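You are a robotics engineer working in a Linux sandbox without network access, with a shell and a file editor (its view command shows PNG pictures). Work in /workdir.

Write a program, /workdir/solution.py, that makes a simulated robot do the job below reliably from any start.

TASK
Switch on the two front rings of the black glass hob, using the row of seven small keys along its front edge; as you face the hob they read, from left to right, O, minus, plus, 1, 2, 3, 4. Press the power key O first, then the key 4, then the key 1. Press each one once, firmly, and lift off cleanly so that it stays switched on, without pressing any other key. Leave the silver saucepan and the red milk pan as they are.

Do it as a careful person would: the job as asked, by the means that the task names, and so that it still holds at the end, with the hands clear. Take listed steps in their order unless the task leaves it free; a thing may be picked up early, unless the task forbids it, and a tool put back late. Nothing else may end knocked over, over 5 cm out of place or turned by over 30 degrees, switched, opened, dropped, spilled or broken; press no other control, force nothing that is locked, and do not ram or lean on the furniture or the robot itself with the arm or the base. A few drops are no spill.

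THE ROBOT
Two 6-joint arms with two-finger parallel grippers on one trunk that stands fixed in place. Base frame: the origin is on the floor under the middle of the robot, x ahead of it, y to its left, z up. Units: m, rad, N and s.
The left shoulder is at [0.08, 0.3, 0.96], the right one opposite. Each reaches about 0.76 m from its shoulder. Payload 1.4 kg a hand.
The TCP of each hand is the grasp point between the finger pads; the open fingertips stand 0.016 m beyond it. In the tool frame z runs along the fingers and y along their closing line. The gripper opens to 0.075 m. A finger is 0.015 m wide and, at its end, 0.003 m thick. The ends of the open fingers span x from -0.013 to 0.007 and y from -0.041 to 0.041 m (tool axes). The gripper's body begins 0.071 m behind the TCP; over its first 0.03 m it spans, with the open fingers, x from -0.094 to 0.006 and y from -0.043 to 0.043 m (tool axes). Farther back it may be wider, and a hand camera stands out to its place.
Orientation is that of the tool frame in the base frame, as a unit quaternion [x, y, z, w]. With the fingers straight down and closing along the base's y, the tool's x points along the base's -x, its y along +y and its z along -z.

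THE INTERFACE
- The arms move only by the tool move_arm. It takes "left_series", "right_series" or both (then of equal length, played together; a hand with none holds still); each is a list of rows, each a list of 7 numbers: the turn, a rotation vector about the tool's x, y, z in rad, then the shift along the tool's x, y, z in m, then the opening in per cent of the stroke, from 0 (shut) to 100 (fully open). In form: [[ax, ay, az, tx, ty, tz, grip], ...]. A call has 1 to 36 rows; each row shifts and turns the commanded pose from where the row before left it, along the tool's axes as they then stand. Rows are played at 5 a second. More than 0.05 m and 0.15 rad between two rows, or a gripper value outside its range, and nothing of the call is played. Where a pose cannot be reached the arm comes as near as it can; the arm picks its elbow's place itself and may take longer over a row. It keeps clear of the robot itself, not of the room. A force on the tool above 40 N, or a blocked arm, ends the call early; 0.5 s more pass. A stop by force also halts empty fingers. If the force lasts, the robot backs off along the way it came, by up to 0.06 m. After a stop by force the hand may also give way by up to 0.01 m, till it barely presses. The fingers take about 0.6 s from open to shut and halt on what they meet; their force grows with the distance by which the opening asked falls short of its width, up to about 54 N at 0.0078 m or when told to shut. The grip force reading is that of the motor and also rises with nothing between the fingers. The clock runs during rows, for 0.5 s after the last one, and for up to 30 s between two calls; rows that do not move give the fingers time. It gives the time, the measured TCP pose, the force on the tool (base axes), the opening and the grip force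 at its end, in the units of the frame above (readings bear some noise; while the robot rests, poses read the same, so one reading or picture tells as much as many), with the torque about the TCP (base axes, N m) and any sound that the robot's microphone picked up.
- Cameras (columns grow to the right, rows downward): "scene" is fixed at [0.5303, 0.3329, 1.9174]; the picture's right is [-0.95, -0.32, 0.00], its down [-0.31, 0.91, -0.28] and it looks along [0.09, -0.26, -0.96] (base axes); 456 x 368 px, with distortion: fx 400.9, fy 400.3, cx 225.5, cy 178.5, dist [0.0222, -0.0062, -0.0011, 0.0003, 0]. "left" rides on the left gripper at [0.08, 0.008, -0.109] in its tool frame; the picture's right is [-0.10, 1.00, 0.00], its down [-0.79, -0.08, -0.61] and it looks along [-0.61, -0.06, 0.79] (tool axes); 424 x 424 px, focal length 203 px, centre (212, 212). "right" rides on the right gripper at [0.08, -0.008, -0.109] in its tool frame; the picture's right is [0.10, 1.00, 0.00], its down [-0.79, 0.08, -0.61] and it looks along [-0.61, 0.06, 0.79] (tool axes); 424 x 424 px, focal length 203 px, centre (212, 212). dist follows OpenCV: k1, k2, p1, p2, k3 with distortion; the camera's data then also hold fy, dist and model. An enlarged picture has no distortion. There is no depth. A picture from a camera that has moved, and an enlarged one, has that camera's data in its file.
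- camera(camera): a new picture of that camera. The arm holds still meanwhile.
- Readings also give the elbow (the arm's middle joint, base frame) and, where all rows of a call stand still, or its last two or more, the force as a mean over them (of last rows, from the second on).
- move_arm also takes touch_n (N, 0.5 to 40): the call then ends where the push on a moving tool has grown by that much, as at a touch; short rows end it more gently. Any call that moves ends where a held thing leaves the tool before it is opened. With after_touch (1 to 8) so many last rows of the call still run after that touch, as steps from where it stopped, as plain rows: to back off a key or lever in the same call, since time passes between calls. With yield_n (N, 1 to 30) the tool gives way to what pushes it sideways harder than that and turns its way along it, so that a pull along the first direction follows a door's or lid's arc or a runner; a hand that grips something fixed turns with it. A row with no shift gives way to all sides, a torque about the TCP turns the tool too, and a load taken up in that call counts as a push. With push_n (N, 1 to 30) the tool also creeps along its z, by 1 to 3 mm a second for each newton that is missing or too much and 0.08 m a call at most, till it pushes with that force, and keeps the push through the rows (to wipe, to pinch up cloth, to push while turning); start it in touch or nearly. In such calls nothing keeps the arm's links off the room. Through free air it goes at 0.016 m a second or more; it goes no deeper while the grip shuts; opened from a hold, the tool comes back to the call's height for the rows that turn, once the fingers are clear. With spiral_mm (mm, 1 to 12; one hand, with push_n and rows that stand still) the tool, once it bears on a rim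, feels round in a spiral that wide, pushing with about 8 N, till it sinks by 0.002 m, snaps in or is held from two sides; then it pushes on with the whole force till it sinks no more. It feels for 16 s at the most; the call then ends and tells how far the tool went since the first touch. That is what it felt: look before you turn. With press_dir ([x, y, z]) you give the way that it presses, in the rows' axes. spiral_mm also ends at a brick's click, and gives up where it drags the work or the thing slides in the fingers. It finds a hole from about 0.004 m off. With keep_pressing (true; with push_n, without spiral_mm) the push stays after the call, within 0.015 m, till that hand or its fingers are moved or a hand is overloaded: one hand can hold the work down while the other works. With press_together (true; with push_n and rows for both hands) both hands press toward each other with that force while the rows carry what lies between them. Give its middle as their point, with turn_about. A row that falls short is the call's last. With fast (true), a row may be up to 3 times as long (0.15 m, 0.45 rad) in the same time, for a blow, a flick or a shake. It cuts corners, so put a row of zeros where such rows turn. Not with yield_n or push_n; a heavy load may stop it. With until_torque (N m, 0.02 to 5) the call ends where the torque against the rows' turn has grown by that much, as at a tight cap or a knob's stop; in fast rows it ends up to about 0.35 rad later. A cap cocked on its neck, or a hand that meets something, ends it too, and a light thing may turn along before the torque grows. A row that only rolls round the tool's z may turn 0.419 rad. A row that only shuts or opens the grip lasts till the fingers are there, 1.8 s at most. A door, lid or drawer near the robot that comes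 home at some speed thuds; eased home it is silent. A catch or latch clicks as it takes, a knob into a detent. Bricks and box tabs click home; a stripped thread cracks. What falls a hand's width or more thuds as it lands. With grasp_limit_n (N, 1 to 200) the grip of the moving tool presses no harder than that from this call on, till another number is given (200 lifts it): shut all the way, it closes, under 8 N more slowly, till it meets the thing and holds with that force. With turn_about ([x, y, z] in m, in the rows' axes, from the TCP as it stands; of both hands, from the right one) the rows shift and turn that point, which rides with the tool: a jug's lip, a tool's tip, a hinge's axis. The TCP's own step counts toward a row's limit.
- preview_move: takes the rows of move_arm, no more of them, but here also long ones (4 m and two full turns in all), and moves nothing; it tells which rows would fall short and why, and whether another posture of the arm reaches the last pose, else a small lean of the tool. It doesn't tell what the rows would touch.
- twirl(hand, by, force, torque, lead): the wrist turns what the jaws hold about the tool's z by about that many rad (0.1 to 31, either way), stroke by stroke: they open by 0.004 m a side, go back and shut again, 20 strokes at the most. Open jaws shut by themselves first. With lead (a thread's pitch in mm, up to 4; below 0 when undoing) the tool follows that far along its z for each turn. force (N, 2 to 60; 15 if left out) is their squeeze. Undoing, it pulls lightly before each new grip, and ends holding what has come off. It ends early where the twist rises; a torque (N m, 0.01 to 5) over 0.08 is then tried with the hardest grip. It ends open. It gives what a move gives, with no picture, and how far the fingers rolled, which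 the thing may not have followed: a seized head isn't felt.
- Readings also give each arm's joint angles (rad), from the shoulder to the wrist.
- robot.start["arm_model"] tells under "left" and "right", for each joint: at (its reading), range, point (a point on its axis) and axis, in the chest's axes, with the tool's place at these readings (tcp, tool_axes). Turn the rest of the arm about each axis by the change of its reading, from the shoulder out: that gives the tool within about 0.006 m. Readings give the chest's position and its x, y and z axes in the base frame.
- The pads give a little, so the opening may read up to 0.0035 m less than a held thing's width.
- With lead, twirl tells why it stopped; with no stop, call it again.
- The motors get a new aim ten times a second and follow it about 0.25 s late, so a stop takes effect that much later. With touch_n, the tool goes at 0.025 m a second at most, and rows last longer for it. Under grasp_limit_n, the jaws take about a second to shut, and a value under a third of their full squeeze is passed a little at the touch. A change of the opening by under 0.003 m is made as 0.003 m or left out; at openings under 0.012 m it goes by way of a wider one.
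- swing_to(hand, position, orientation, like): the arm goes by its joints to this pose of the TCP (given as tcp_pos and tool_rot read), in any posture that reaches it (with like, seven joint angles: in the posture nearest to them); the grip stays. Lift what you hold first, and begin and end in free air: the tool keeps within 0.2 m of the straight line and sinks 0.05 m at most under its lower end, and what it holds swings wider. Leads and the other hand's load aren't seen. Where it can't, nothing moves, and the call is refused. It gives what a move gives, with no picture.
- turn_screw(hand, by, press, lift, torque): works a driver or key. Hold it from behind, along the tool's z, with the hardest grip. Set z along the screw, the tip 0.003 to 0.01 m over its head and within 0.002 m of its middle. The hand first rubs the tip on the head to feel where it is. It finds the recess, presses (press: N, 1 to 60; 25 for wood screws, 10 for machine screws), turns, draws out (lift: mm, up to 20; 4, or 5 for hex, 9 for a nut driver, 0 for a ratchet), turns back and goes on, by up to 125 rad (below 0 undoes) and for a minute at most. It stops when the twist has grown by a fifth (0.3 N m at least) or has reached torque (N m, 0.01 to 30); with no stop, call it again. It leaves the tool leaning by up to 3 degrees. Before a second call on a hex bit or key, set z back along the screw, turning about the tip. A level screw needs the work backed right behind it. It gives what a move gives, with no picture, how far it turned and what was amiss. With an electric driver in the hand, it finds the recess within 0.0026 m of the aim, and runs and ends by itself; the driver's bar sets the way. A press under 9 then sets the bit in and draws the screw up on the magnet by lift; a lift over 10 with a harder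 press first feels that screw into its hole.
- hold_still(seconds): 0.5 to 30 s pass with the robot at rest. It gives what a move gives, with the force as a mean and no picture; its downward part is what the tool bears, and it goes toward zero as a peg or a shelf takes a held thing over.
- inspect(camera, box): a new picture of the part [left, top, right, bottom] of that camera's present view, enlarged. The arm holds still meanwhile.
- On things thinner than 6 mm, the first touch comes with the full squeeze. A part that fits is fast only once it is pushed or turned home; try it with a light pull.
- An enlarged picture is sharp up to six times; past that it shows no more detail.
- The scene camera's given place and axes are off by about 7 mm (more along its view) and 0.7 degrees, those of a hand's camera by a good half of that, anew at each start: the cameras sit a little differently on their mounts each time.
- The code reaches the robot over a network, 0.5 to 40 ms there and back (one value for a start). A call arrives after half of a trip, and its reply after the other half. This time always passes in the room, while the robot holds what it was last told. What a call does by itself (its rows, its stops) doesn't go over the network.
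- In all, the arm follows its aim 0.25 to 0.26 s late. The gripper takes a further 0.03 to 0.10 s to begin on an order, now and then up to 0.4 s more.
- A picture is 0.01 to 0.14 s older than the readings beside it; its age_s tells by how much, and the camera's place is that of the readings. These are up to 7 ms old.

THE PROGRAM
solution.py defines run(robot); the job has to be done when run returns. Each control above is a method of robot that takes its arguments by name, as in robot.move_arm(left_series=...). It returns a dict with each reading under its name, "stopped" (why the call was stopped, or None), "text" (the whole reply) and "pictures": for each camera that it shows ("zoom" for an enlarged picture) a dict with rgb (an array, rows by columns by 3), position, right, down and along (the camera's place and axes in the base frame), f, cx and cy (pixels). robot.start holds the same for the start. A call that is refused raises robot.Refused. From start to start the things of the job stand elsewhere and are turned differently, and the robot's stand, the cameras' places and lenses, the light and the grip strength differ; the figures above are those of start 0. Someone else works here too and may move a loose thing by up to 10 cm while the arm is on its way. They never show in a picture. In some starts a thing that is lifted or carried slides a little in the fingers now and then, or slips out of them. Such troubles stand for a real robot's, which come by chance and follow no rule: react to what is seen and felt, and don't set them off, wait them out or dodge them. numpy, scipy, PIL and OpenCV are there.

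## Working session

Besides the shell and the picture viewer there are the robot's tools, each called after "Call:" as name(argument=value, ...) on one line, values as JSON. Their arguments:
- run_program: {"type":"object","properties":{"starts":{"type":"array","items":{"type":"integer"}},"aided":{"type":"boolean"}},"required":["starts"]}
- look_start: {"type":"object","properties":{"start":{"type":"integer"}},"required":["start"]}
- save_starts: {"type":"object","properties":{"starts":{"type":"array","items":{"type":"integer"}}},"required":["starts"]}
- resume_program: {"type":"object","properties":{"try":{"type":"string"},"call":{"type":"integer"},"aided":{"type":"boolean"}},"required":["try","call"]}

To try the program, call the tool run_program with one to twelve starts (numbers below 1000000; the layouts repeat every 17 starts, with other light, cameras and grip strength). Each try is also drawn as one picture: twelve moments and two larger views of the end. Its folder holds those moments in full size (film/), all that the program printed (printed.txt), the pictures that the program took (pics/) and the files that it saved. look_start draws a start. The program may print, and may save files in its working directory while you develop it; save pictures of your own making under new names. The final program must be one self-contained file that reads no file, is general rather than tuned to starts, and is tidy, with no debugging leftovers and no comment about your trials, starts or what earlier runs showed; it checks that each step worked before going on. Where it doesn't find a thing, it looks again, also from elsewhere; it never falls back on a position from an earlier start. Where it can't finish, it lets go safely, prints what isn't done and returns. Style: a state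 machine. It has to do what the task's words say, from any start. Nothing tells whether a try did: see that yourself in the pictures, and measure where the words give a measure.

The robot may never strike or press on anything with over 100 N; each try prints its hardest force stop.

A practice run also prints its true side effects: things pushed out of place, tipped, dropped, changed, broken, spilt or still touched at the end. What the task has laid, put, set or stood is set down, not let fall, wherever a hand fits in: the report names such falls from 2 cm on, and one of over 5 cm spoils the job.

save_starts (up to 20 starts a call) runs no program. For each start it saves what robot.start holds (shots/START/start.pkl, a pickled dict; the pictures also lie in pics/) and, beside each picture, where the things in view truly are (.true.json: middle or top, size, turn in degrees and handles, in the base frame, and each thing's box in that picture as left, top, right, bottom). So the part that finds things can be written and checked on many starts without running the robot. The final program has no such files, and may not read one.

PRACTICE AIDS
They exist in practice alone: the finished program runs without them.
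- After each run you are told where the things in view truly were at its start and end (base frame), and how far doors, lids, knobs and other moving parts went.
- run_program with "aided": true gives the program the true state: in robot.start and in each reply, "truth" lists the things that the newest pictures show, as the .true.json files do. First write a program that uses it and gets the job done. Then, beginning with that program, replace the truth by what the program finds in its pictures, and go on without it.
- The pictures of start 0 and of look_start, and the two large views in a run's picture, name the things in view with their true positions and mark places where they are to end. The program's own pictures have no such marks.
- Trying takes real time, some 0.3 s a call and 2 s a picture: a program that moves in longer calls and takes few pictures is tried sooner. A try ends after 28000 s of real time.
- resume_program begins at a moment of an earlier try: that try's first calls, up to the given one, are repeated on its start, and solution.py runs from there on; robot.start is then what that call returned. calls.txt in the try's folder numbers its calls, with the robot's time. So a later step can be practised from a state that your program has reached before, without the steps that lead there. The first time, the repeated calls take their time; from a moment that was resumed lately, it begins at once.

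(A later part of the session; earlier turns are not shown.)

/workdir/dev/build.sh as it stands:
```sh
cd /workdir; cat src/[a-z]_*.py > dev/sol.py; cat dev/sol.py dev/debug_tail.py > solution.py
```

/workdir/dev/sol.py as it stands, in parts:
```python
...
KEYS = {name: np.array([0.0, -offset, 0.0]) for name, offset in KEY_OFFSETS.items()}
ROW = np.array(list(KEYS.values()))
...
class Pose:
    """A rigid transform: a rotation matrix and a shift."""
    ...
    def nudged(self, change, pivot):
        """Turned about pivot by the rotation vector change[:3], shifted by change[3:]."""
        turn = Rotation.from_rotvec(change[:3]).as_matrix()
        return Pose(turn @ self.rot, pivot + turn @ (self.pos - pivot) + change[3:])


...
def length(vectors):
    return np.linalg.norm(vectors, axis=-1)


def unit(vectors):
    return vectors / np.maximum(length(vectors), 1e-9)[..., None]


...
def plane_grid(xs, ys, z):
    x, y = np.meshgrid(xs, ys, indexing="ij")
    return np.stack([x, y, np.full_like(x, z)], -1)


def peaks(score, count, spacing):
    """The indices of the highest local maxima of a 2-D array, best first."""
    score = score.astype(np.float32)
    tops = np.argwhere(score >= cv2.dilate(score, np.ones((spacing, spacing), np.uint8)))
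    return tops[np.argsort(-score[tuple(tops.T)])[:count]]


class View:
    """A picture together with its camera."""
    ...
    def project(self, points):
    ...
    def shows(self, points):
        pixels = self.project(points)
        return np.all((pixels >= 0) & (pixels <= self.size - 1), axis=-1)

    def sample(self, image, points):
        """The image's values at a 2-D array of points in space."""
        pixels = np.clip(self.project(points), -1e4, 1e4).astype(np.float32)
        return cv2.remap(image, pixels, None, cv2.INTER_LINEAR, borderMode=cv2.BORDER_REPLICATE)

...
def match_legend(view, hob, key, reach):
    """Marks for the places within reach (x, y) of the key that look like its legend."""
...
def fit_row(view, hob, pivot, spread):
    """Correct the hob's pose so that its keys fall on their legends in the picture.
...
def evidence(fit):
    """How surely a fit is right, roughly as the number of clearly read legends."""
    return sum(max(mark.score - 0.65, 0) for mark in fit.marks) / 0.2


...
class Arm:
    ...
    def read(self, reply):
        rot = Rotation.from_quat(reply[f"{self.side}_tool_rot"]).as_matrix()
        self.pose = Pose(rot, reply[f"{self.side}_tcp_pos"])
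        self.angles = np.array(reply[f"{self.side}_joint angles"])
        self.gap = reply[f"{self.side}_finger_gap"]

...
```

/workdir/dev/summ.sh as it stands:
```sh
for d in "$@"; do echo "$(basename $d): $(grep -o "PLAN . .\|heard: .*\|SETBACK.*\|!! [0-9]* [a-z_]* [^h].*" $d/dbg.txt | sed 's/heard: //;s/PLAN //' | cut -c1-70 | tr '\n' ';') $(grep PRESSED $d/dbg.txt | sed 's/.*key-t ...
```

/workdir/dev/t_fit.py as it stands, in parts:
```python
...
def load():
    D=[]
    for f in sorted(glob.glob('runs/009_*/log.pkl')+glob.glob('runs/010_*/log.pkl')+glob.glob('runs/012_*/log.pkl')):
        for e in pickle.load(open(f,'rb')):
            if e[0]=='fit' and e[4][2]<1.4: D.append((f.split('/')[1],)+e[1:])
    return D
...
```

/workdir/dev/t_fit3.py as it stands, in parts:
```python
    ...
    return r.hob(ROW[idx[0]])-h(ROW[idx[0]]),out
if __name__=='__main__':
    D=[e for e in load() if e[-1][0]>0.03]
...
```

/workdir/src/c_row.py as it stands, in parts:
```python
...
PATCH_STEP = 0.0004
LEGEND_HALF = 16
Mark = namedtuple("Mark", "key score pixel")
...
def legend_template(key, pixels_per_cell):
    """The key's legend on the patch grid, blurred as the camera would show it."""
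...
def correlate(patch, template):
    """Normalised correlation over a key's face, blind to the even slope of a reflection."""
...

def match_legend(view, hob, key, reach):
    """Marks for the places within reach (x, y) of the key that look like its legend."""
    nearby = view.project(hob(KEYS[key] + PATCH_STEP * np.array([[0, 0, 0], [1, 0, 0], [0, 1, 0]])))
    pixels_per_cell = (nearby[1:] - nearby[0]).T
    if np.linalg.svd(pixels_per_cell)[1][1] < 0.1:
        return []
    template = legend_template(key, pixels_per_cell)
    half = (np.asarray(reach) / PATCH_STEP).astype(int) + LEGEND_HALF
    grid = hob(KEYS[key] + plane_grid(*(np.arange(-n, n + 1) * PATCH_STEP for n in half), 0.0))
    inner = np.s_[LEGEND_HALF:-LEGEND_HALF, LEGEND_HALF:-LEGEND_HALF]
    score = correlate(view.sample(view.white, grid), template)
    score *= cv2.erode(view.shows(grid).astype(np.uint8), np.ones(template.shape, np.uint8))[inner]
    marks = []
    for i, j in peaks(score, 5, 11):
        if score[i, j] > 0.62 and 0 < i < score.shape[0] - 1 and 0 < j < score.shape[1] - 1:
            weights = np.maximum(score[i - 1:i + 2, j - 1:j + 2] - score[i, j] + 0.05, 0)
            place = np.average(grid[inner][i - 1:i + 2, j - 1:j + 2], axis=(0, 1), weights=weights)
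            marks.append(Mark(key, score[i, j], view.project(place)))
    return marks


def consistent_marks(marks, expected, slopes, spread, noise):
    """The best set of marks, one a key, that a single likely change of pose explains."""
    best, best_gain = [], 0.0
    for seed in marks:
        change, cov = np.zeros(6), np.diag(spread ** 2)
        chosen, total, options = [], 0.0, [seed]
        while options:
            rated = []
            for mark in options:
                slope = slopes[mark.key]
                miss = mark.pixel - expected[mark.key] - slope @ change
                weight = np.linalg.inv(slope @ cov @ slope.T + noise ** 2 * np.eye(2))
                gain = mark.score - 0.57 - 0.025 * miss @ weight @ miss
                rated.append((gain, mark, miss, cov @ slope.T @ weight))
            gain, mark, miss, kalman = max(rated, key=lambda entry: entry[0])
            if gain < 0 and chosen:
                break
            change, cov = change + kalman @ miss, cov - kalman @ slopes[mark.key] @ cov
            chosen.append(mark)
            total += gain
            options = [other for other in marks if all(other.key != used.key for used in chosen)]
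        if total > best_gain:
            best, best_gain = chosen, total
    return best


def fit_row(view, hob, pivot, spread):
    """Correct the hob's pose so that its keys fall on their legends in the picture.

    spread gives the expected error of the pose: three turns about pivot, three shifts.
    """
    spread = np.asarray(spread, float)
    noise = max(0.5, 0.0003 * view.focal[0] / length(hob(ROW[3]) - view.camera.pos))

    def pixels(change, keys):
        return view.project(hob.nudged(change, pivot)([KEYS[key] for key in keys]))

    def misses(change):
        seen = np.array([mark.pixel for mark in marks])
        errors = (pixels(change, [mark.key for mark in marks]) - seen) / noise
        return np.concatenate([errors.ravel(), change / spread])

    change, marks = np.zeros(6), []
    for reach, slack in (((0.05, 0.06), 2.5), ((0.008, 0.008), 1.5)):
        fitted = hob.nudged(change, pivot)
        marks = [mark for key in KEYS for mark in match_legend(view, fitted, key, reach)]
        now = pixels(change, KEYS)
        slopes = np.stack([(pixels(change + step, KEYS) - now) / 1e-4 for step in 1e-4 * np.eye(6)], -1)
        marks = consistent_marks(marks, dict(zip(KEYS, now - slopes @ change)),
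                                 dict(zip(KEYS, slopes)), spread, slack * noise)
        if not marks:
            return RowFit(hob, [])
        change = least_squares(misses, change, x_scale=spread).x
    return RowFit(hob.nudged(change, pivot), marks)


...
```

```bash
cd /workdir && sh dev/summ.sh runs/015_start* ; for s in 122 134; do echo; cut -c1-150 runs/015_start$s/dbg.txt | grep -v " rim " | head -32; done; echo;  cut -c1-150 runs/015_start123/dbg.txt | grep -v " rim " | head -60; cat dev/fits.py dev/tile.py; ls runs/015_start122/pics | head -30
```

```text
015_start120: O l;click;4 l;click;1 l;click;  [-2.4 0.8 3.1]  [2.3 4.3 1.5]  [-2.8 0.8 0.8]  cpu 13.6
015_start121: O l;click;4 l;click;1 l;click;  [-1.9 0.6 1. ]  [-1.3 -1.7 2.2]  [-0.8 -0.9 3.3]  cpu 13.2
015_start122: O l;SETBACK close_in the hand camera does not make out key O;O l;SETBACK close_in the hand camera does not make out key O;O l;SETBACK close_in the hand camera does not make out key O;O l;SETBACK close_in the hand camera does not make out key O;O l;SETBACK close_in the hand camera does not make out key O;O l;SETBACK close_in the hand camera does not make out key O;  cpu 15.1
015_start123: O l;SETBACK press key O did not click;O l;click;4 l;click;1 l;click;  [ 3.8 -5.1 2.1]  [0.4 0.9 3. ]  [-2.8 -1.6 1.8]  [ 5.9 -4.2 1.1]  cpu 16.9
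015_start125: O l;click;4 l;click;1 l;click;  [-0.7 0.5 2.5]  [-2.8 0.6 2. ]  [-1.6 0.7 2.8]  cpu 13.2
015_start130: O l;click;4 r;click;1 l;click;  [0.2 0.8 1.9]  [ 1.1 -0.8 5.6]  [-1.9 0.7 2.4]  cpu 15.6
015_start131: O l;click;4 r;click;1 l;click;  [-2. -0.6 1.4]  [-3. 0.7 1.4]  [-1.6 0.6 1.2]  cpu 14.9
015_start132: O l;click;4 l;click;1 l;click;  [-3.2 -0.2 1.3]  [-0.5 -0.2 2.3]  [-1.5 0.3 1.7]  cpu 12.9
015_start133: O l;click;4 l;click;1 l;click;  [-2.1 -0.7 3.6]  [0.4 1.5 2.7]  [-4.2 1.1 2.2]  cpu 13.0
015_start134: O l;SETBACK close_in the hand camera does not make out key O;O l;SETBACK close_in the hand camera does not make out key O;O l;SETBACK close_in the hand camera does not make out key O;O l;SETBACK close_in the hand camera does not make out key O;O l;SETBACK close_in the hand camera does not make out key O;O l;SETBACK close_in the hand camera does not make out key O;  cpu 16.0
015_start135: O l;click;4 l;click;1 l;click;  [-3.6 -1.1 1.1]  [-3.7 0.5 0.9]  [-1.9 -1.4 1.2]  cpu 13.2

   mv 1 l tip [361.  302.6 900.2] lag [ 4.5  0.3 -0.9] rot [ 0.1 -0.5  0.1] F [4.8 0.5 0.5]
   mv 2 l tip [ 287.   299.8 1037.6] lag [ 1.7  0.1 -3.2] rot [ 0.1  0.1 -0.1] F [-1.  -0.2 -2. ]
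   mv 3 r tip [ 360.5 -303.1  887.1] lag [ 3.  -0.3 -1.5] rot [ 0.  -0.  -0.1] F [6.2 0.2 0.7]
   mv 4 r tip [ 289.5 -300.6 1041. ] lag [ 2.5 -0.9 -0.5] rot [-0.1  0.1 -0. ] F [ 0.9 -0.4  0.8]
   fit 6 f1224 O:0.93 -:0.94 +:0.95 1:0.95 2:0.95 3:0.94 4:0.94 rot [ 0.3 -0.  -0.4]
HOB [573.4 261.8 920.4] [573.4 261.8 928.5]
   handle 8 milk pan 27 1.23 2nd 0.30
   handle 9 saucepan 0 1.23 2nd 0.30
   mount [ 2.1 -7.8  2.4] 0.83
   mv 12 l tip [ 286.5  299.5 1038. ] lag [ 1.2 -0.2 -2.8] rot [-0.   0.1 -0.1] F [-1.   0.6 -1.3]
PLAN O left (-0 35 15) room 2.5 score 5.7 away [-8.9  0.1  4.5] 1
   mv 14 l tip [486.3 263.1 979. ] lag [-5.1  0.6 -1.4] rot [-0.5  0.9  0.5] F [-4.6  0.5 -2.4]
   fit 15 f724  rot [ 0.   0.  -0.4]
   fit 16 f334 3:0.79 rot [ 1.5  1.5 -0.6]
SETBACK close_in the hand camera does not make out key O
   mv 18 l tip [ 415.5  262.5 1021.2] lag [ 4.2 -0.4  0.5] rot [-0.2 -0.5 -0.1] F [4.4 0.6 2.8]
   mv 19 l tip [ 288.8  300.  1042.3] lag [ 3.  -0.4  2.8] rot [ 0.4 -0.6 -0.4] F [ 1.2 -1.8  3.2]
   handle 21 milk pan 27 1.24 2nd 0.29
   handle 22 saucepan 0 1.24 2nd 0.30
PLAN O left (-0 28 30) room 2.5 score 5.7 away [-8.9  0.1  4.5] 1
   mv 25 l tip [486.8 264.5 974.1] lag [-2.8  1.7 -0.8] rot [-0.3  0.5  0.2] F [-5.8  1.6 -2.2]
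   fit 26 f598  rot [ 0.   0.  -0.4]
   fit 27 f381 3:0.62 rot [-0.6 -1.8  2.2]
SETBACK close_in the hand camera does not make out key O
   mv 29 l tip [ 414.2  262.8 1015.3] lag [ 4.9 -0.4  0.2] rot [-0.2 -0.3 -0.5] F [3.1 0.2 2.1]
   mv 30 l tip [ 288.7  300.7 1042.5] lag [3.5 0.2 2.7] rot [ 0.6 -0.8 -0.2] F [ 0.9 -1.3  1.3]
   handle 32 milk pan 27 1.22 2nd 0.30
   handle 33 saucepan 0 1.24 2nd 0.28
PLAN O left (-15 35 -15) room 2.5 score 5.7 away [-8.9  0.1  4.5] 1
   mv 36 l tip [483.7 265.3 973.5] lag [-5.2  3.2 -1.4] rot [ 0.4  0.7 -0.1] F [-3.7  0.8 -2.2]
   fit 37 f706  rot [ 0.   0.  -0.4]
   fit 38 f321 3:0.70 rot [ 1.3  1.3 -0.5]

   mv 1 l tip [361.5 300.3 885.6] lag [ 1.5  0.2 -4.1] rot [0.1 0.3 0. ] F [ 6.  -0.6  0.8]
   mv 2 l tip [ 293.7  299.  1045.3] lag [ 5.  -0.8  1.1] rot [ 0.  -0.4 -0.1] F [0.9 1.  1.8]
   mv 3 r tip [ 359.8 -301.1  886.9] lag [ 1.4 -0.3 -1.6] rot [-0.  -0.1 -0. ] F [4.6 0.3 0.2]
   mv 4 r tip [ 290.7 -299.2 1042.1] lag [2.1 0.5 0.5] rot [-0.  -0.3  0.1] F [ 0.8 -1.5  0.1]
   fit 6 f1158 O:0.94 -:0.96 4:0.95 1:0.95 3:0.95 +:0.94 2:0.93 rot [ 0.  -0.  -0.5]
HOB [542.6 253.2 913.1] [542.6 253.2 913.3]
   handle 8 milk pan 200 0.91 2nd -0.06
   handle 9 saucepan 357 0.94 2nd 0.16
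   mount [-2.4 -3.   4.5] 0.79
   mv 12 l tip [ 293.5  299.  1044.9] lag [ 4.8 -0.8  0.7] rot [ 0.  -0.4 -0.1] F [0.8 1.5 1.4]
PLAN O left (-1 42 -45) room 2.5 score 5.4 away [-7.4 -5.   4.5] 1
   mv 14 l tip [468.6 210.7 965.6] lag [-2.1  1.6 -4. ] rot [ 0.1  0.5 -0.5] F [-2.8  2.1 -0.7]
   fit 15 f736  rot [ 0.   0.  -0.5]
   fit 16 f312 -:0.72 rot [ 0.  -2.6 -1.7]
SETBACK close_in the hand camera does not make out key O
   mv 18 l tip [ 394.2  209.8 1009.7] lag [ 3.8  0.1 -0.3] rot [-0.1 -0.4 -0.3] F [2.  0.6 0.5]
   mv 19 l tip [ 287.5  298.7 1037.3] lag [ 1.3 -1.3 -3. ] rot [ 0.2 -0.   0.3] F [ 1.6  0.5 -0.9]
   handle 21 milk pan 200 0.91 2nd -0.09
   handle 22 saucepan 357 0.91 2nd 0.12
PLAN O left (-1 42 -60) room 2.5 score 5.4 away [-7.4 -5.   4.5] 1
   mv 25 l tip [469.4 209.8 971.9] lag [-5.1  0.2 -1.4] rot [ 0.2  0.3 -0.3] F [-3.1  0.8 -1.9]
   fit 26 f742 -:0.65 rot [ 0.7 -1.1 -0. ]
   fit 27 f319 -:0.66 rot [ 0.1 -2.6 -1.7]
SETBACK close_in the hand camera does not make out key O
   mv 29 l tip [ 396.9  210.3 1016.5] lag [ 2.7 -0.1  2.8] rot [ 0.  -0.6 -0.3] F [4.6 0.2 1.9]
   mv 30 l tip [ 287.6  298.5 1034.8] lag [ 0.5 -1.7 -2.3] rot [0.1 0.5 0.3] F [-0.5 -0.6 -3.6]
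   handle 32 milk pan 200 0.90 2nd -0.05
   handle 33 saucepan 357 0.93 2nd 0.09
PLAN O left (-1 42 -75) room 2.5 score 5.1 away [-8.9  0.1  4.5] 1
   mv 36 l tip [460.  256.4 974.9] lag [-1.7  0.9  2.2] rot [-0.  -0.3 -0.2] F [-0.3  0.2  1.7]
   fit 37 f602  rot [ 0.   0.  -0.5]
   fit 38 f356  rot [ 0.   0.  -0.5]

   mv 1 l tip [361.7 302.9 887.5] lag [ 4.  -0.1 -2.3] rot [-0.  -0.1  0.2] F [ 6.8 -1.   1.6]
   mv 2 l tip [ 286.9  300.6 1042.5] lag [0.9 0.5 0.2] rot [ 0.1 -0.2  0.3] F [ 1.2 -1.5  0.6]
   mv 3 r tip [ 359.  -299.2  885.7] lag [ 2.3 -0.2 -2.3] rot [ 0.  -0.1 -0. ] F [ 6.5 -0.1  1.3]
   mv 4 r tip [ 286.9 -298.2 1041.4] lag [-0.7  1.6 -0.9] rot [ 0.1  0.3 -0.1] F [ 0.7  0.6 -1.6]
   fit 6 f1717 O:0.96 +:0.97 4:0.97 3:0.97 1:0.96 2:0.96 -:0.96 rot [-0.1 -0.   0.1]
HOB [606.3 297.1 908.3] [606.3 297.1 903.4]
   handle 8 milk pan 2 1.27 2nd 0.08
   handle 9 saucepan 348 1.23 2nd 0.33
   mount [-5.4 -0.9  1.5] 0.78
   mv 12 l tip [ 286.7  300.5 1043.3] lag [0.7 0.4 1. ] rot [-0.  -0.3  0.2] F [ 1.5 -0.5  1.5]
PLAN O left (-15 35 -0) room 2.5 score 5.7 away [-8.9 -0.   4.5] 1
   mv 14 l tip [521.3 296.  964.7] lag [-3.7 -0.6  0.1] rot [-0.2  0.3  0.5] F [-5.4 -0.6 -1.2]
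   fit 15 f718 O:0.94 -:0.96 +:0.96 rot [ 6.7 -1.6 -4.4]
   sight O key [604.5 306.4 917.5] key-tip [ 83.3  10.4 -47.2]
   mv 17 l tip [576.4 304.9 952.9] lag [ 0.3 -2.1  2.3] rot [ 0.3 -0.3  0.2] F [-5.9 -0.2 -2.3]
   fit 18 f624 O:0.95 -:0.95 +:0.95 rot [ 7.1 -1.3 -4.3]
   sight O key [603.2 312.1 916.9] key-tip [ 26.8   7.2 -35.9]
   mv 20 l tip [603.5 312.2 934.7] lag [ 0.5 -2.   3.1] rot [ 0.1 -0.6  0.3] F [-6.9 -1.5 -1.6]
   fit 21 f570 O:0.94 -:0.95 +:0.95 rot [ 6.9 -1.  -4.6]
   sight O key [602.5 313.7 915.3] key-tip [ -1.    1.5 -19.3]
   mv 22 l tip [598.2 315.4 909.3] lag [19.8 -1.2 41.6] rot [-0.4 -7.1 -0.2] F [ 0.2 -0.5  9.2]
   mv 23 l tip [598.  315.3 907.7] lag [34.1 -1.9 68. ] rot [ -0.8 -11.7  -0.6] F [-2.  -0.1 14.6]
   mv 24 l tip [597.6 314.6 905.8] lag [48.3 -3.1 94.1] rot [ -1.5 -16.2  -0.9] F [-4.9  0.6 21.4]
   fit 25 f416 +:0.94 -:0.93 1:0.79 O:0.64 rot [ 5.8  0.  -5.9]
   sight O key [601.4 309.5 907.9] key-tip [ 3.8 -5.1  2.1]
PRESSED O (-15 35 -0) key-tip [ 3.8 -5.1  2.1] lag [48.3 -3.1 94.1]
   mv 26 l tip [603.6 314.8 938.7] lag [0.6 0.7 2.1] rot [-0.5 -0.3 -0. ] F [-5.  -0.5 -2.4]
SETBACK press key O did not click
   mv 28 l tip [522.5 312.2 971.2] lag [ 0.3 -1.8 -5.6] rot [-0.3  0.8 -0.2] F [8.7 0.9 2.6]
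   mv 29 l tip [ 292.4  303.  1048.8] lag [2.5 1.2 3.1] rot [-0.1 -0.1 -0.5] F [3.6 2.  3.7]
   handle 31 milk pan 2 1.27 2nd 0.07
   handle 32 saucepan 348 1.23 2nd 0.29
PLAN O left (-15 35 15) room 2.5 score 5.7 away [-8.9 -0.   4.5] 1
   mv 35 l tip [515.2 312.3 971.7] lag [-4.3 -0.1  2.2] rot [-0.2  0.2  0.2] F [-5.2 -0.8 -1.6]
   fit 36 f762 O:0.95 -:0.95 +:0.95 rot [ 6.4 -1.5 -5.2]
   sight O key [604.6 306.9 916.8] key-tip [ 89.4  -5.4 -54.9]
   mv 38 l tip [575.6 307.  950. ] lag [-1.2  0.1  2.3] rot [-0.1 -0.2 -0.1] F [-6.2  0.2 -1.4]
   fit 39 f668 +:0.96 O:0.96 -:0.95 rot [ 6.6 -1.5 -5.3]
   sight O key [605.1 309.2 916.6] key-tip [ 29.5   2.2 -33.4]
   mv 41 l tip [606.1 308.2 935.1] lag [-0.2 -0.8  3.8] rot [-0.1 -0.6 -0.1] F [-6.7  0.3 -2.1]
   fit 42 f620 O:0.95 -:0.96 +:0.95 rot [ 6.5 -1.4 -5.6]
   sight O key [605.1 310.8 915.9] key-tip [ -1.    2.6 -19.2]
   !! 43 move_arm heard: click
   mv 43 l tip [602.9 310.  910.2] lag [22.  -1.4 43.7] rot [ 0.  -7.7 -0.6] F [-6.8 -0.2  6.4]
   fit 44 f460 -:0.95 +:0.96 1:0.91 rot [ 6.  -0.9 -5.7]
   sight O key [603.4 310.9 913.3] key-tip [0.4 0.9 3. ]
PRESSED O (-15 35 15) key-tip [0.4 0.9 3. ] lag [22.  -1.4 43.7]
   mv 45 l tip [605.2 309.4 934.8] lag [-1.   0.3 -1.5] rot [-0.2 -0.1 -0.3] F [-3.7 -0.2 -2.1]
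   mv 47 l tip [529.1 307.9 974.1] lag [ 3.5 -1.1 -2.5] rot [-0.2  0.1 -0.1] F [ 6.5 -1.6  2.7]
   mv 48 l tip [ 289.1  301.9 1045.8] lag [2.5 0.9 3.3] rot [-0.4 -0.3 -0.6] F [ 2.5 -1.3  3.4]
   handle 50 milk pan 2 1.26 2nd 0.09
   handle 51 saucepan 348 1.23 2nd 0.27
PLAN 4 left (-15 42 -45) room 2.5 score 5.6 away [-8.9 -0.   4.5] 1
   mv 54 l tip [519.   53.2 970.2] lag [-3.4  3.3  0.4] rot [ 0.1  0.1 -0.5] F [-3.   1.9 -0.4]
   fit 55 f742 1:0.95 4:0.96 3:0.94 2:0.94 rot [ 5.3  0.5 -5.6]
   sight 4 key [603.8  42.  914. ] key-tip [ 84.8 -11.1 -56.2]
   mv 57 l tip [573.1  40.4 952. ] lag [-2.   1.7  5.3] rot [-0.1 -0.2  0.1] F [-7.2  2.  -1.7]
   fit 58 f706 2:0.94 4:0.95 3:0.93 rot [ 5.6  0.4 -5. ]
   sight 4 key [605.9  48.1 913.7] key-tip [ 32.8   7.7 -38.3]
   mv 60 l tip [606.   46.4 931.1] lag [-1.9  0.   5.7] rot [-0.1 -0.3  0.1] F [-6.8  2.5 -2.1]
import pickle,sys,numpy as np,cv2
run=sys.argv[1]; ids=list(map(int,sys.argv[2:]))
L=pickle.load(open(f'runs/{run}/log.pkl','rb'))
ims=[]
for e in L:
    if e[0]=='fit' and e[1] in ids:
        im=e[2]; s=420/max(im.shape[:2]); im=cv2.resize(im,None,fx=s,fy=s); c=np.zeros((420,420,3),np.uint8); c[:im.shape[0],:im.shape[1]]=im
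        cv2.putText(c,str(e[1]),(5,15),0,0.5,(255,255,0)); ims.append(c)
while len(ims)%3: ims.append(ims[0]*0)
cv2.imwrite('/tmp/f.png',np.vstack([np.hstack(ims[i:i+3]) for i in range(0,len(ims),3)])[...,::-1])
import sys,cv2,numpy as np
out=sys.argv[1]; n=int(sys.argv[2]); fs=sys.argv[3:]
ims=[cv2.imread(f) for f in fs]
H=max(i.shape[0] for i in ims);W=max(i.shape[1] for i in ims)
rows=(len(ims)+n-1)//n
M=np.zeros((rows*H,n*W,3),np.uint8)
for k,(i,f) in enumerate(zip(ims,fs)):
    y,x=k//n*H,k%n*W
    M[y:y+i.shape[0],x:x+i.shape[1]]=i
    cv2.putText(M,f.split('/')[-1][:-4],(x+3,y+14),0,0.45,(0,255,0),1)
cv2.imwrite(out,M)
000_left.json
000_left.png
000_right.json
000_right.png
000_scene.json
000_scene.png
006_scene.json
006_scene.png
007_zoom.json
007_zoom.png
008_zoom.json
008_zoom.png
009_zoom.json
009_zoom.png
010_zoom.json
010_zoom.png
012_zoom.json
012_zoom.png
015_zoom.json
015_zoom.png
017_zoom.json
017_zoom.png
018_zoom.json
018_zoom.png
019_zoom.json
019_zoom.png
023_zoom.json
023_zoom.png
024_zoom.json
024_zoom.png
```

```bash
cd /workdir && python dev/fits.py 015_start122 15 16 26 27 37 38 && cp /tmp/f.png /tmp/f1.png && python dev/fits.py 015_start134 15 16 26 27 37 38 && cp /tmp/f.png /tmp/f2.png
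```

```text
(no output)
```

View /tmp/f1.png

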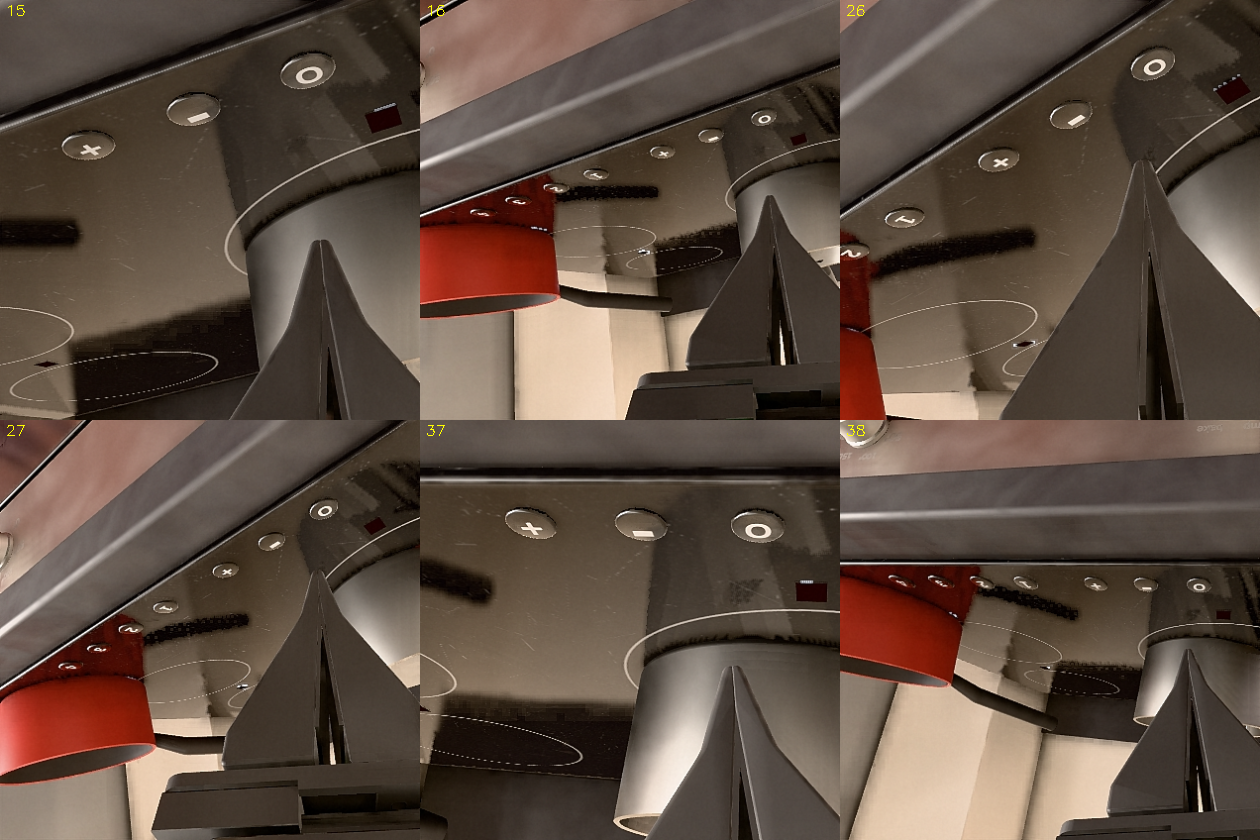

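View /tmp/f2.png

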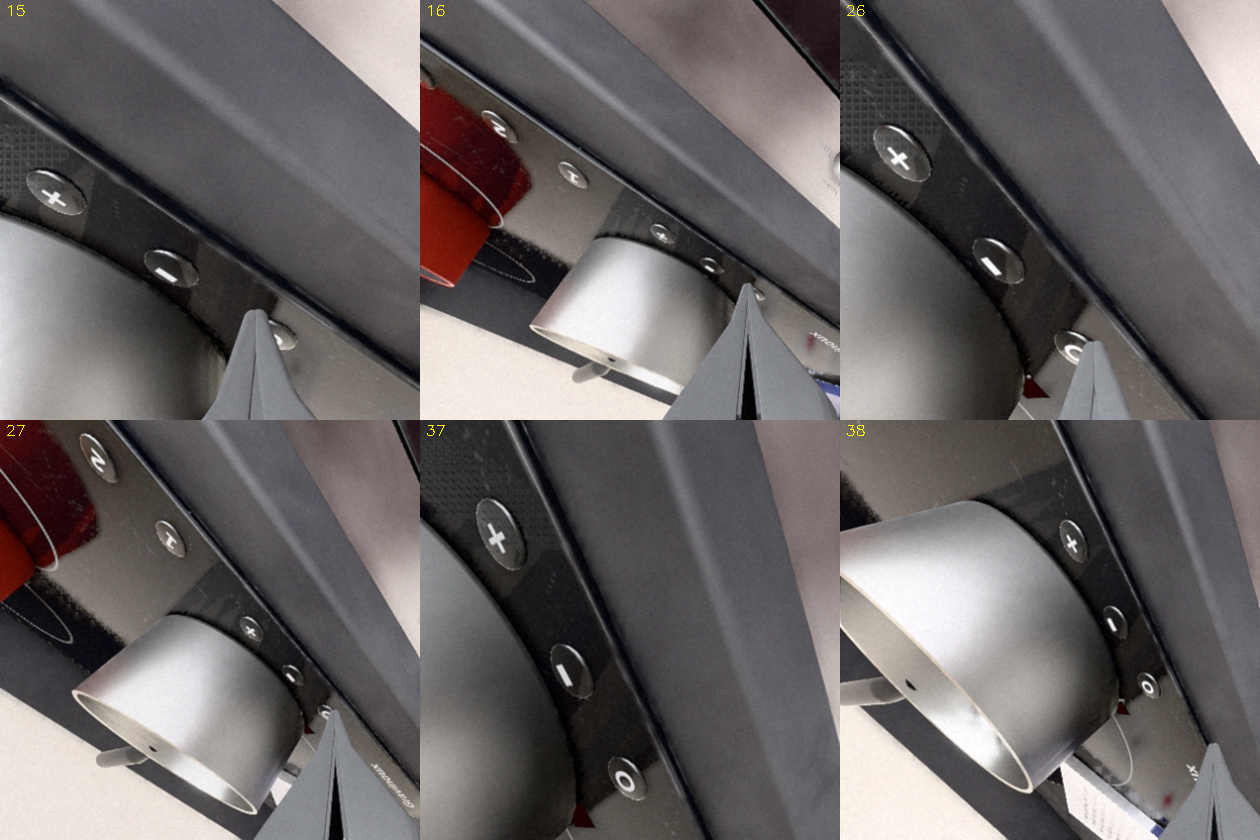

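```bash
cd /workdir && cat > dev/t_prior.py <<'E'
import pickle,sys,numpy as np,cv2
sys.path.insert(0,'dev'); import sol
from sol import *
np.set_printoptions(precision=1,suppress=True)
def mk(e):
    v=View.__new__(View); v.rgb=e[2].astype(np.float32); v.white=v.rgb.min(2); v.camera=Pose(e[3],e[4]); v.focal=e[5]; v.centre=e[6]; v.dist=np.zeros(5); v.size=np.array(v.white.shape[::-1]); return v,Pose(e[7],e[8]),e[9],e[10]
if __name__=='__main__':
  ims=[]
  for run,ids in (('015_start122',(15,16,37)),('015_start134',(15,16,37))):
    L=pickle.load(open(f'runs/{run}/log.pkl','rb'))
    for e in L:
        if e[0]=='fit' and e[1] in ids:
            v,h,p,s=mk(e); im=e[2].copy()
            for k in KEYS:
                u=v.project(h(KEYS[k])); cv2.circle(im,tuple(int(a) for a in u),4,(0,255,0),1); cv2.putText(im,k,tuple(int(a)+4 for a in u),0,0.5,(0,255,0))
            for reach in ((0.05,0.06),(0.1,0.1)):
              print(run,e[1],reach,[(m.key,round(float(m.score),2),m.pixel.round()) for k in 'O-+' for m in match_legend(v,h,k,reach)][:6])
            sc=420/max(im.shape[:2]); im=cv2.resize(im,None,fx=sc,fy=sc); c=np.zeros((420,420,3),np.uint8); c[:im.shape[0],:im.shape[1]]=im; ims.append(c)
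  cv2.imwrite('/tmp/f.png',np.vstack([np.hstack(ims[i:i+3]) for i in range(0,len(ims),3)])[...,::-1])
E
python dev/t_prior.py
```

```text
015_start122 15 (0.05, 0.06) []
015_start122 15 (0.1, 0.1) [('-', 0.71, array([193., 115.])), ('+', 0.67, array([ 88., 151.])), ('+', 0.66, array([195., 119.]))]
015_start122 16 (0.05, 0.06) []
015_start122 16 (0.1, 0.1) [('-', 0.78, array([293., 138.])), ('-', 0.65, array([262., 249.])), ('+', 0.76, array([255., 251.])), ('+', 0.74, array([244., 155.])), ('+', 0.73, array([138., 192.])), ('+', 0.71, array([295., 140.]))]
015_start122 37 (0.05, 0.06) []
015_start122 37 (0.1, 0.1) [('-', 0.71, array([219., 108.])), ('+', 0.68, array([109., 108.])), ('+', 0.66, array([220., 113.]))]
015_start134 15 (0.05, 0.06) [('-', 0.67, array([ 55., 174.])), ('-', 0.64, array([174., 255.]))]
015_start134 15 (0.1, 0.1) [('-', 0.86, array([169., 274.])), ('-', 0.67, array([ 55., 174.])), ('-', 0.64, array([174., 255.])), ('+', 0.85, array([ 53., 198.]))]
015_start134 16 (0.05, 0.06) [('-', 0.75, array([295., 261.])), ('-', 0.74, array([244., 227.])), ('-', 0.65, array([303., 250.])), ('-', 0.63, array([285., 237.])), ('+', 0.64, array([291., 260.])), ('+', 0.63, array([327., 267.]))]
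015_start134 16 (0.1, 0.1) [('O', 0.63, array([343., 299.])), ('O', 0.63, array([406., 341.])), ('-', 0.89, array([293., 270.])), ('-', 0.75, array([295., 261.])), ('-', 0.74, array([244., 227.])), ('-', 0.65, array([303., 250.]))]
015_start134 37 (0.05, 0.06) [('-', 0.75, array([215., 363.])), ('-', 0.63, array([91., 93.])), ('-', 0.62, array([164., 238.]))]
015_start134 37 (0.1, 0.1) [('-', 0.87, array([148., 255.])), ('-', 0.75, array([215., 363.])), ('-', 0.63, array([91., 93.])), ('-', 0.62, array([164., 238.])), ('+', 0.88, array([ 77., 117.]))]
```

View /tmp/f.png

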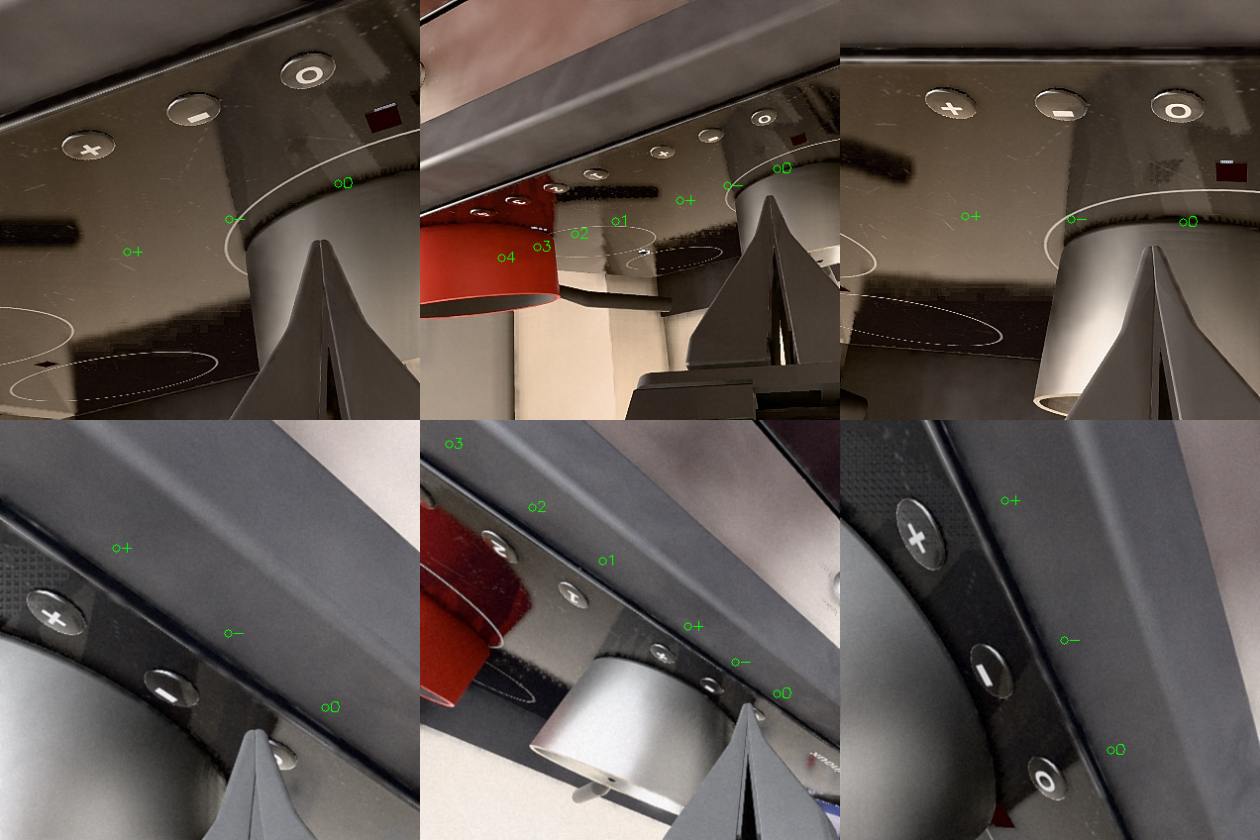

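```bash
cd /workdir && cat dev/t_fit3.py; ls runs | tr '\n' ' '; for d in runs/01[2345]_*; do echo -n "$(basename $d): "; grep -B1 "sight" $d/dbg.txt | grep fit | sed 's/.*rot//' | sed -n '1p;5p;9p' | tr -d '\n'; echo; done
```

```text
import sys; sys.path.insert(0,'dev')
from t_fit import *
def one(e):
    cv2.setNumThreads(1)
    v,h,p,s=view_of(e); r=sol.fit_row(v,h,p,s); idx=[list(KEYS).index(m.key) for m in r.marks]
    out=[]
    for dy in (-0.04,-0.025,0.025,0.04):
        o=sol.fit_row(v,h.shifted(r.hob(ROW[idx[0]])-h(ROW[idx[0]])+(0,dy,0)),p,s)
        out.append((abs(o.hob(ROW)-r.hob(ROW))[idx].max()>0.015,evidence(o)))
    return r.hob(ROW[idx[0]])-h(ROW[idx[0]]),out
if __name__=='__main__':
    D=[e for e in load() if e[-1][0]>0.03]
    with Pool(2) as P: R=P.map(one,D)
    print(len(R),'prior offsets',np.round(1000*np.percentile([r[0] for r in R],[0,10,50,90,100],axis=0)).T)
    for k in range(4): print(k,'wrong',[round(float(r[1][k][1]),1) for r in R if r[1][k][0]])
002_start0 003_start7 004_start7 005_start1 005_start13 005_start2 008_start0 009_start0 009_start13 009_start2 010_start1 010_start12 010_start14 010_start3 010_start4 010_start5 010_start6 010_start7 011_start0 011_start3 011_start4 012_start10 012_start4 012_start8 012_start9 013_start102 013_start103 013_start104 013_start105 013_start106 013_start114 013_start115 013_start116 014_start119 015_start120 015_start121 015_start122 015_start123 015_start125 015_start130 015_start131 015_start132 015_start133 015_start134 015_start135 012_start10:  [ 0.9 -2.  -1. ] [-0.8 -0.3 -1.1] [-0.5  0.2 -1.7]
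012_start4:  [ 7.  -0.3 -4.2] [ 5.5  0.9 -5.1] [ 5.7  0.7 -5.3]
012_start8:  [-0.6 -2.5  1.5] [-2.8 -0.   2.3] [-2.5  0.3  1.8]
012_start9:  [-0.  -1.1  0.8] [ 1.   1.1 -1.6] [-1.1 -1.   0.7]
013_start102: 
013_start103: 
013_start104: 
013_start105: 
013_start106: 
013_start114: 
013_start115: 
013_start116: 
014_start119:  [1.4 0.3 1.8] [ 2.1 -1.4 -0.4] [0.1 1.1 0.6]
015_start120:  [-0.5  1.4  0.8] [-0.1 -0.1  0.5] [-0.8  0.6 -0.1]
015_start121:  [ 1.1 -0.5 -1.1] [ 1.  -0.6  0.2] [ 1.6 -0.4  0. ]
015_start122: 
015_start123:  [ 6.7 -1.6 -4.4] [ 6.4 -1.5 -5.2] [ 5.3  0.5 -5.6]
015_start125:  [-0.1 -0.1 -1.6] [-2.4 -0.6 -1.7] [-1.5  0.  -1.3]
015_start130:  [-3.  -0.7  1.1] [ 0.6 -0.1 -2.5] [-4.1 -0.9  1.3]
015_start131:  [-2.6  0.   0.3] [ 0.3 -2.   1.7] [-2.1  1.4  0.8]
015_start132:  [-2.2 -0.1 -0.2] [-1.2  0.1  0. ] [-1.1  0.7  0.5]
015_start133:  [ 1.7 -2.2 -1.1] [-1.9 -1.4 -1.2] [-0.6 -0.5 -1.3]
015_start134: 
015_start135:  [2.3 0.4 0.4] [ 2.1 -0.7  0.2] [ 1.8  0.3 -0.8]
```

```bash
cd /workdir && cat dev/t_fit.py && python - <<'E'
import re
p='src/c_row.py'; s=open(p).read()
a=s.index('def match_legend'); b=s.index('def consistent_marks')
s=s[:a]+'''def match_legend(view, hob, key, reach):
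    """Marks for the places that look like the key's legend, within reach of its line of sight."""
    place = hob(KEYS[key])
    sight = unit(place - view.camera.pos)
    axes = hob.rot.T[:2] - np.outer(hob.rot.T[:2] @ sight, sight)
    pixels_per_cell = (view.project(place + PATCH_STEP * axes) - view.project(place)).T
    if np.linalg.svd(pixels_per_cell)[1][1] < 0.1:
        return []
    template = legend_template(key, pixels_per_cell)
    extent = np.minimum(reach * length(np.linalg.pinv(axes).T), 0.15)
    half = (extent / PATCH_STEP).astype(int) + LEGEND_HALF
    grid = place + plane_grid(*(np.arange(-n, n + 1) * PATCH_STEP for n in half), 0.0)[..., :2] @ axes
    inner = np.s_[LEGEND_HALF:-LEGEND_HALF, LEGEND_HALF:-LEGEND_HALF]
    score = correlate(view.sample(view.white, grid), template)
    score *= cv2.erode(view.shows(grid).astype(np.uint8), np.ones(template.shape, np.uint8))[inner]
    marks = []
    for i, j in peaks(score, 6, 11):
        if score[i, j] > 0.62 and 0 < i < score.shape[0] - 1 and 0 < j < score.shape[1] - 1:
            weights = np.maximum(score[i - 1:i + 2, j - 1:j + 2] - score[i, j] + 0.05, 0)
            spot = np.average(grid[inner][i - 1:i + 2, j - 1:j + 2], axis=(0, 1), weights=weights)
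            marks.append(Mark(key, score[i, j], view.project(spot)))
    return marks


'''+s[b:]
s=s.replace('''    for reach, slack in (((0.05, 0.06), 2.5), ((0.008, 0.008), 1.5)):
''','''    for reach, slack in ((0.06, 2.5), (0.007, 1.5)):
''')
open(p,'w').write(s)
E
sh dev/build.sh
```

```text
import sys,glob,pickle; sys.path.insert(0,'dev')
import numpy as np, cv2
import sol; from sol import *
from multiprocessing import Pool
def load():
    D=[]
    for f in sorted(glob.glob('runs/009_*/log.pkl')+glob.glob('runs/010_*/log.pkl')+glob.glob('runs/012_*/log.pkl')):
        for e in pickle.load(open(f,'rb')):
            if e[0]=='fit' and e[4][2]<1.4: D.append((f.split('/')[1],)+e[1:])
    return D
def view_of(e):
    run,n,rgb,rot,pos,focal,centre,hrot,hpos,pivot,spread=e
    return View(dict(rgb=rgb,right=rot[:,0],down=rot[:,1],along=rot[:,2],position=pos,f=focal[0],cx=centre[0]+.5,cy=centre[1]+.5)),Pose(hrot,hpos),pivot,spread
def one(e):
    cv2.setNumThreads(1)
    v,h,p,s=view_of(e); r=sol.fit_row(v,h,p,s)
    # a deliberately wrong prior: row shifted 12 cm back onto the glass / pans
    w=sol.fit_row(v,h.shifted((0.075,0,0)),p,s)
    # a prior off by one key
    o=sol.fit_row(v,h.shifted((0,0.02,0)),p,(0.06,)*3+(0.012,)*3)
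    return {m.key:m.score for m in r.marks}, r.hob(ROW), {m.key:m.score for m in w.marks}, o.hob(ROW), w.hob(ROW)
if __name__=='__main__':
    D=load()
    with Pool(8) as P: R=P.map(one,D)
    pickle.dump(R,open(f'/tmp/fit_{sys.argv[1]}.pkl','wb'))
    top=lambda d,k:(sorted(d.values(),reverse=True)+[0]*7)[k]
    print(len(R))
    for k in range(3): print('true',k,np.round(np.percentile([top(r[0],k) for r in R],[0,2,10,25,50]),2),'false',np.round(np.percentile([top(r[2],k) for r in R if abs(r[4][3]-r[1][3]).max()>0.02],[50,90,98,100]),2))
    print('shifted prior disagrees',sum(abs(r[3]-r[1])[[list(KEYS).index(k) for k in r[0]]].max()>0.01 for r in R if r[0]))
    ev=lambda d:sum(max(s-.65,0) for s in d.values())/.2
    print('evidence true',np.round(np.percentile([ev(r[0]) for r in R],[0,1,2,5,10,25,50]),2),'false',np.round(np.percentile([ev(r[2]) for r in R if abs(r[4][3]-r[1][3]).max()>0.02],[50,90,98,100]),2))
    O=pickle.load(open('/tmp/fit_old.pkl','rb'))
    for e,r,o in zip(D,R,O):
        idx=[list(KEYS).index(k) for k in r[0]] or [0]
        d=abs(r[1]-o[1])[idx].max(); d2=abs(r[3]-r[1])[idx].max()
        if d>0.003 or ev(r[0])<(1.8 if e[-1][0]>0.03 else 1.0) or d2>0.01: print(e[0],e[1],'first' if e[-1][0]>0.03 else '',{k:round(float(v),2) for k,v in r[0].items()},round(d*1000,1),round(d2*1000,1))
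```

```bash
cd /workdir && nproc && cat > dev/t_fit.py <<'E'
import sys,glob,pickle,time; sys.path.insert(0,'dev')
import numpy as np, cv2
import sol; from sol import *
from multiprocessing import Pool
def load(pats=('009','010','012','014','015')):
    D=[]
    for f in sorted(sum((glob.glob(f'runs/{p}_*/log.pkl') for p in pats),[])):
        for e in pickle.load(open(f,'rb')):
            if e[0]=='fit' and e[4][2]<1.4: D.append((f.split('/')[1],)+e[1:])
    return D
def view_of(e):
    run,n,rgb,rot,pos,focal,centre,hrot,hpos,pivot,spread=e
    return View(dict(rgb=rgb,right=rot[:,0],down=rot[:,1],along=rot[:,2],position=pos,f=focal[0],cx=centre[0]+.5,cy=centre[1]+.5)),Pose(hrot,hpos),pivot,spread
def dis(a,b):
    idx=[list(KEYS).index(m.key) for m in a.marks] or [0]
    return abs(a.hob(ROW)-b.hob(ROW))[idx].max()
def one(e):
    cv2.setNumThreads(1)
    v,h,p,s=view_of(e); t=time.process_time(); r=sol.fit_row(v,h,p,s); t=time.process_time()-t
    out=[]
    if s[0]>0.03 and r.marks:
        rng=np.random.default_rng(e[1])
        for k in range(3):
            ch=np.concatenate([rng.normal(size=3)*0.06,rng.normal(size=3)*(0.012,0.012,0.006)])
            o=sol.fit_row(v,r.hob.nudged(ch,p),p,s)
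            idx=[list(KEYS).index(m.key) for m in r.marks]
            out.append((np.abs(v.project(o.hob(ROW))-v.project(r.hob(ROW)))[idx].max()/v.focal[0]>0.03,evidence(o),ch))
    # no true legends: the picture flipped
    v.white=v.white[::-1].copy(); w=sol.fit_row(v,h,p,s)
    return {m.key:m.score for m in r.marks},evidence(r),out,evidence(w),t
if __name__=='__main__':
    np.set_printoptions(precision=2,suppress=True)
    D=load(sys.argv[1:]) if sys.argv[1:] else load()
    with Pool(2) as P: R=P.map(one,D)
    print(len(R),'time',np.mean([r[4] for r in R]))
    print('evidence true',np.percentile([r[1] for r in R],[0,1,2,5,10,25,50]),'flipped',np.percentile([r[3] for r in R],[50,90,98,100]))
    O=[o for r in R for o in r[2]]
    print('perturbed',len(O),'right',np.percentile([o[1] for o in O if not o[0]],[0,1,2,5,10]),'wrong',[round(float(o[1]),1) for o in O if o[0]])
    for e,r in zip(D,R):
        if r[1]<(2.2 if e[-1][0]>0.03 else 1.5): print(e[0],e[1],'first' if e[-1][0]>0.03 else '',{k:round(float(v),2) for k,v in r[0].items()},round(r[1],1))
E
time python dev/t_fit.py
```

```text
2
372 time 0.6666548050887089
evidence true [0.38 1.43 1.58 2.29 3.09 3.67 4.19] flipped [0.   0.67 1.14 3.67]
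perturbed 351 right [1.42 2.56 2.72 3.06 3.35] wrong [0.3, 0.3, 1.1]
010_start14 64  {'3': 0.82, '2': 0.74, '4': 0.64} 1.3
010_start3 61  {'2': 0.8, '3': 0.77} 1.3
015_start120 22  {'+': 0.74, '-': 0.85} 1.5
015_start120 41  {'3': 0.71, '2': 0.67} 0.4
015_start130 47  {'2': 0.76, '3': 0.75, '1': 0.64} 1.0
015_start132 42  {'2': 0.76, '3': 0.75, '4': 0.74} 1.5
real	6m4.902s
user	11m14.652s
sys	0m25.640s
```

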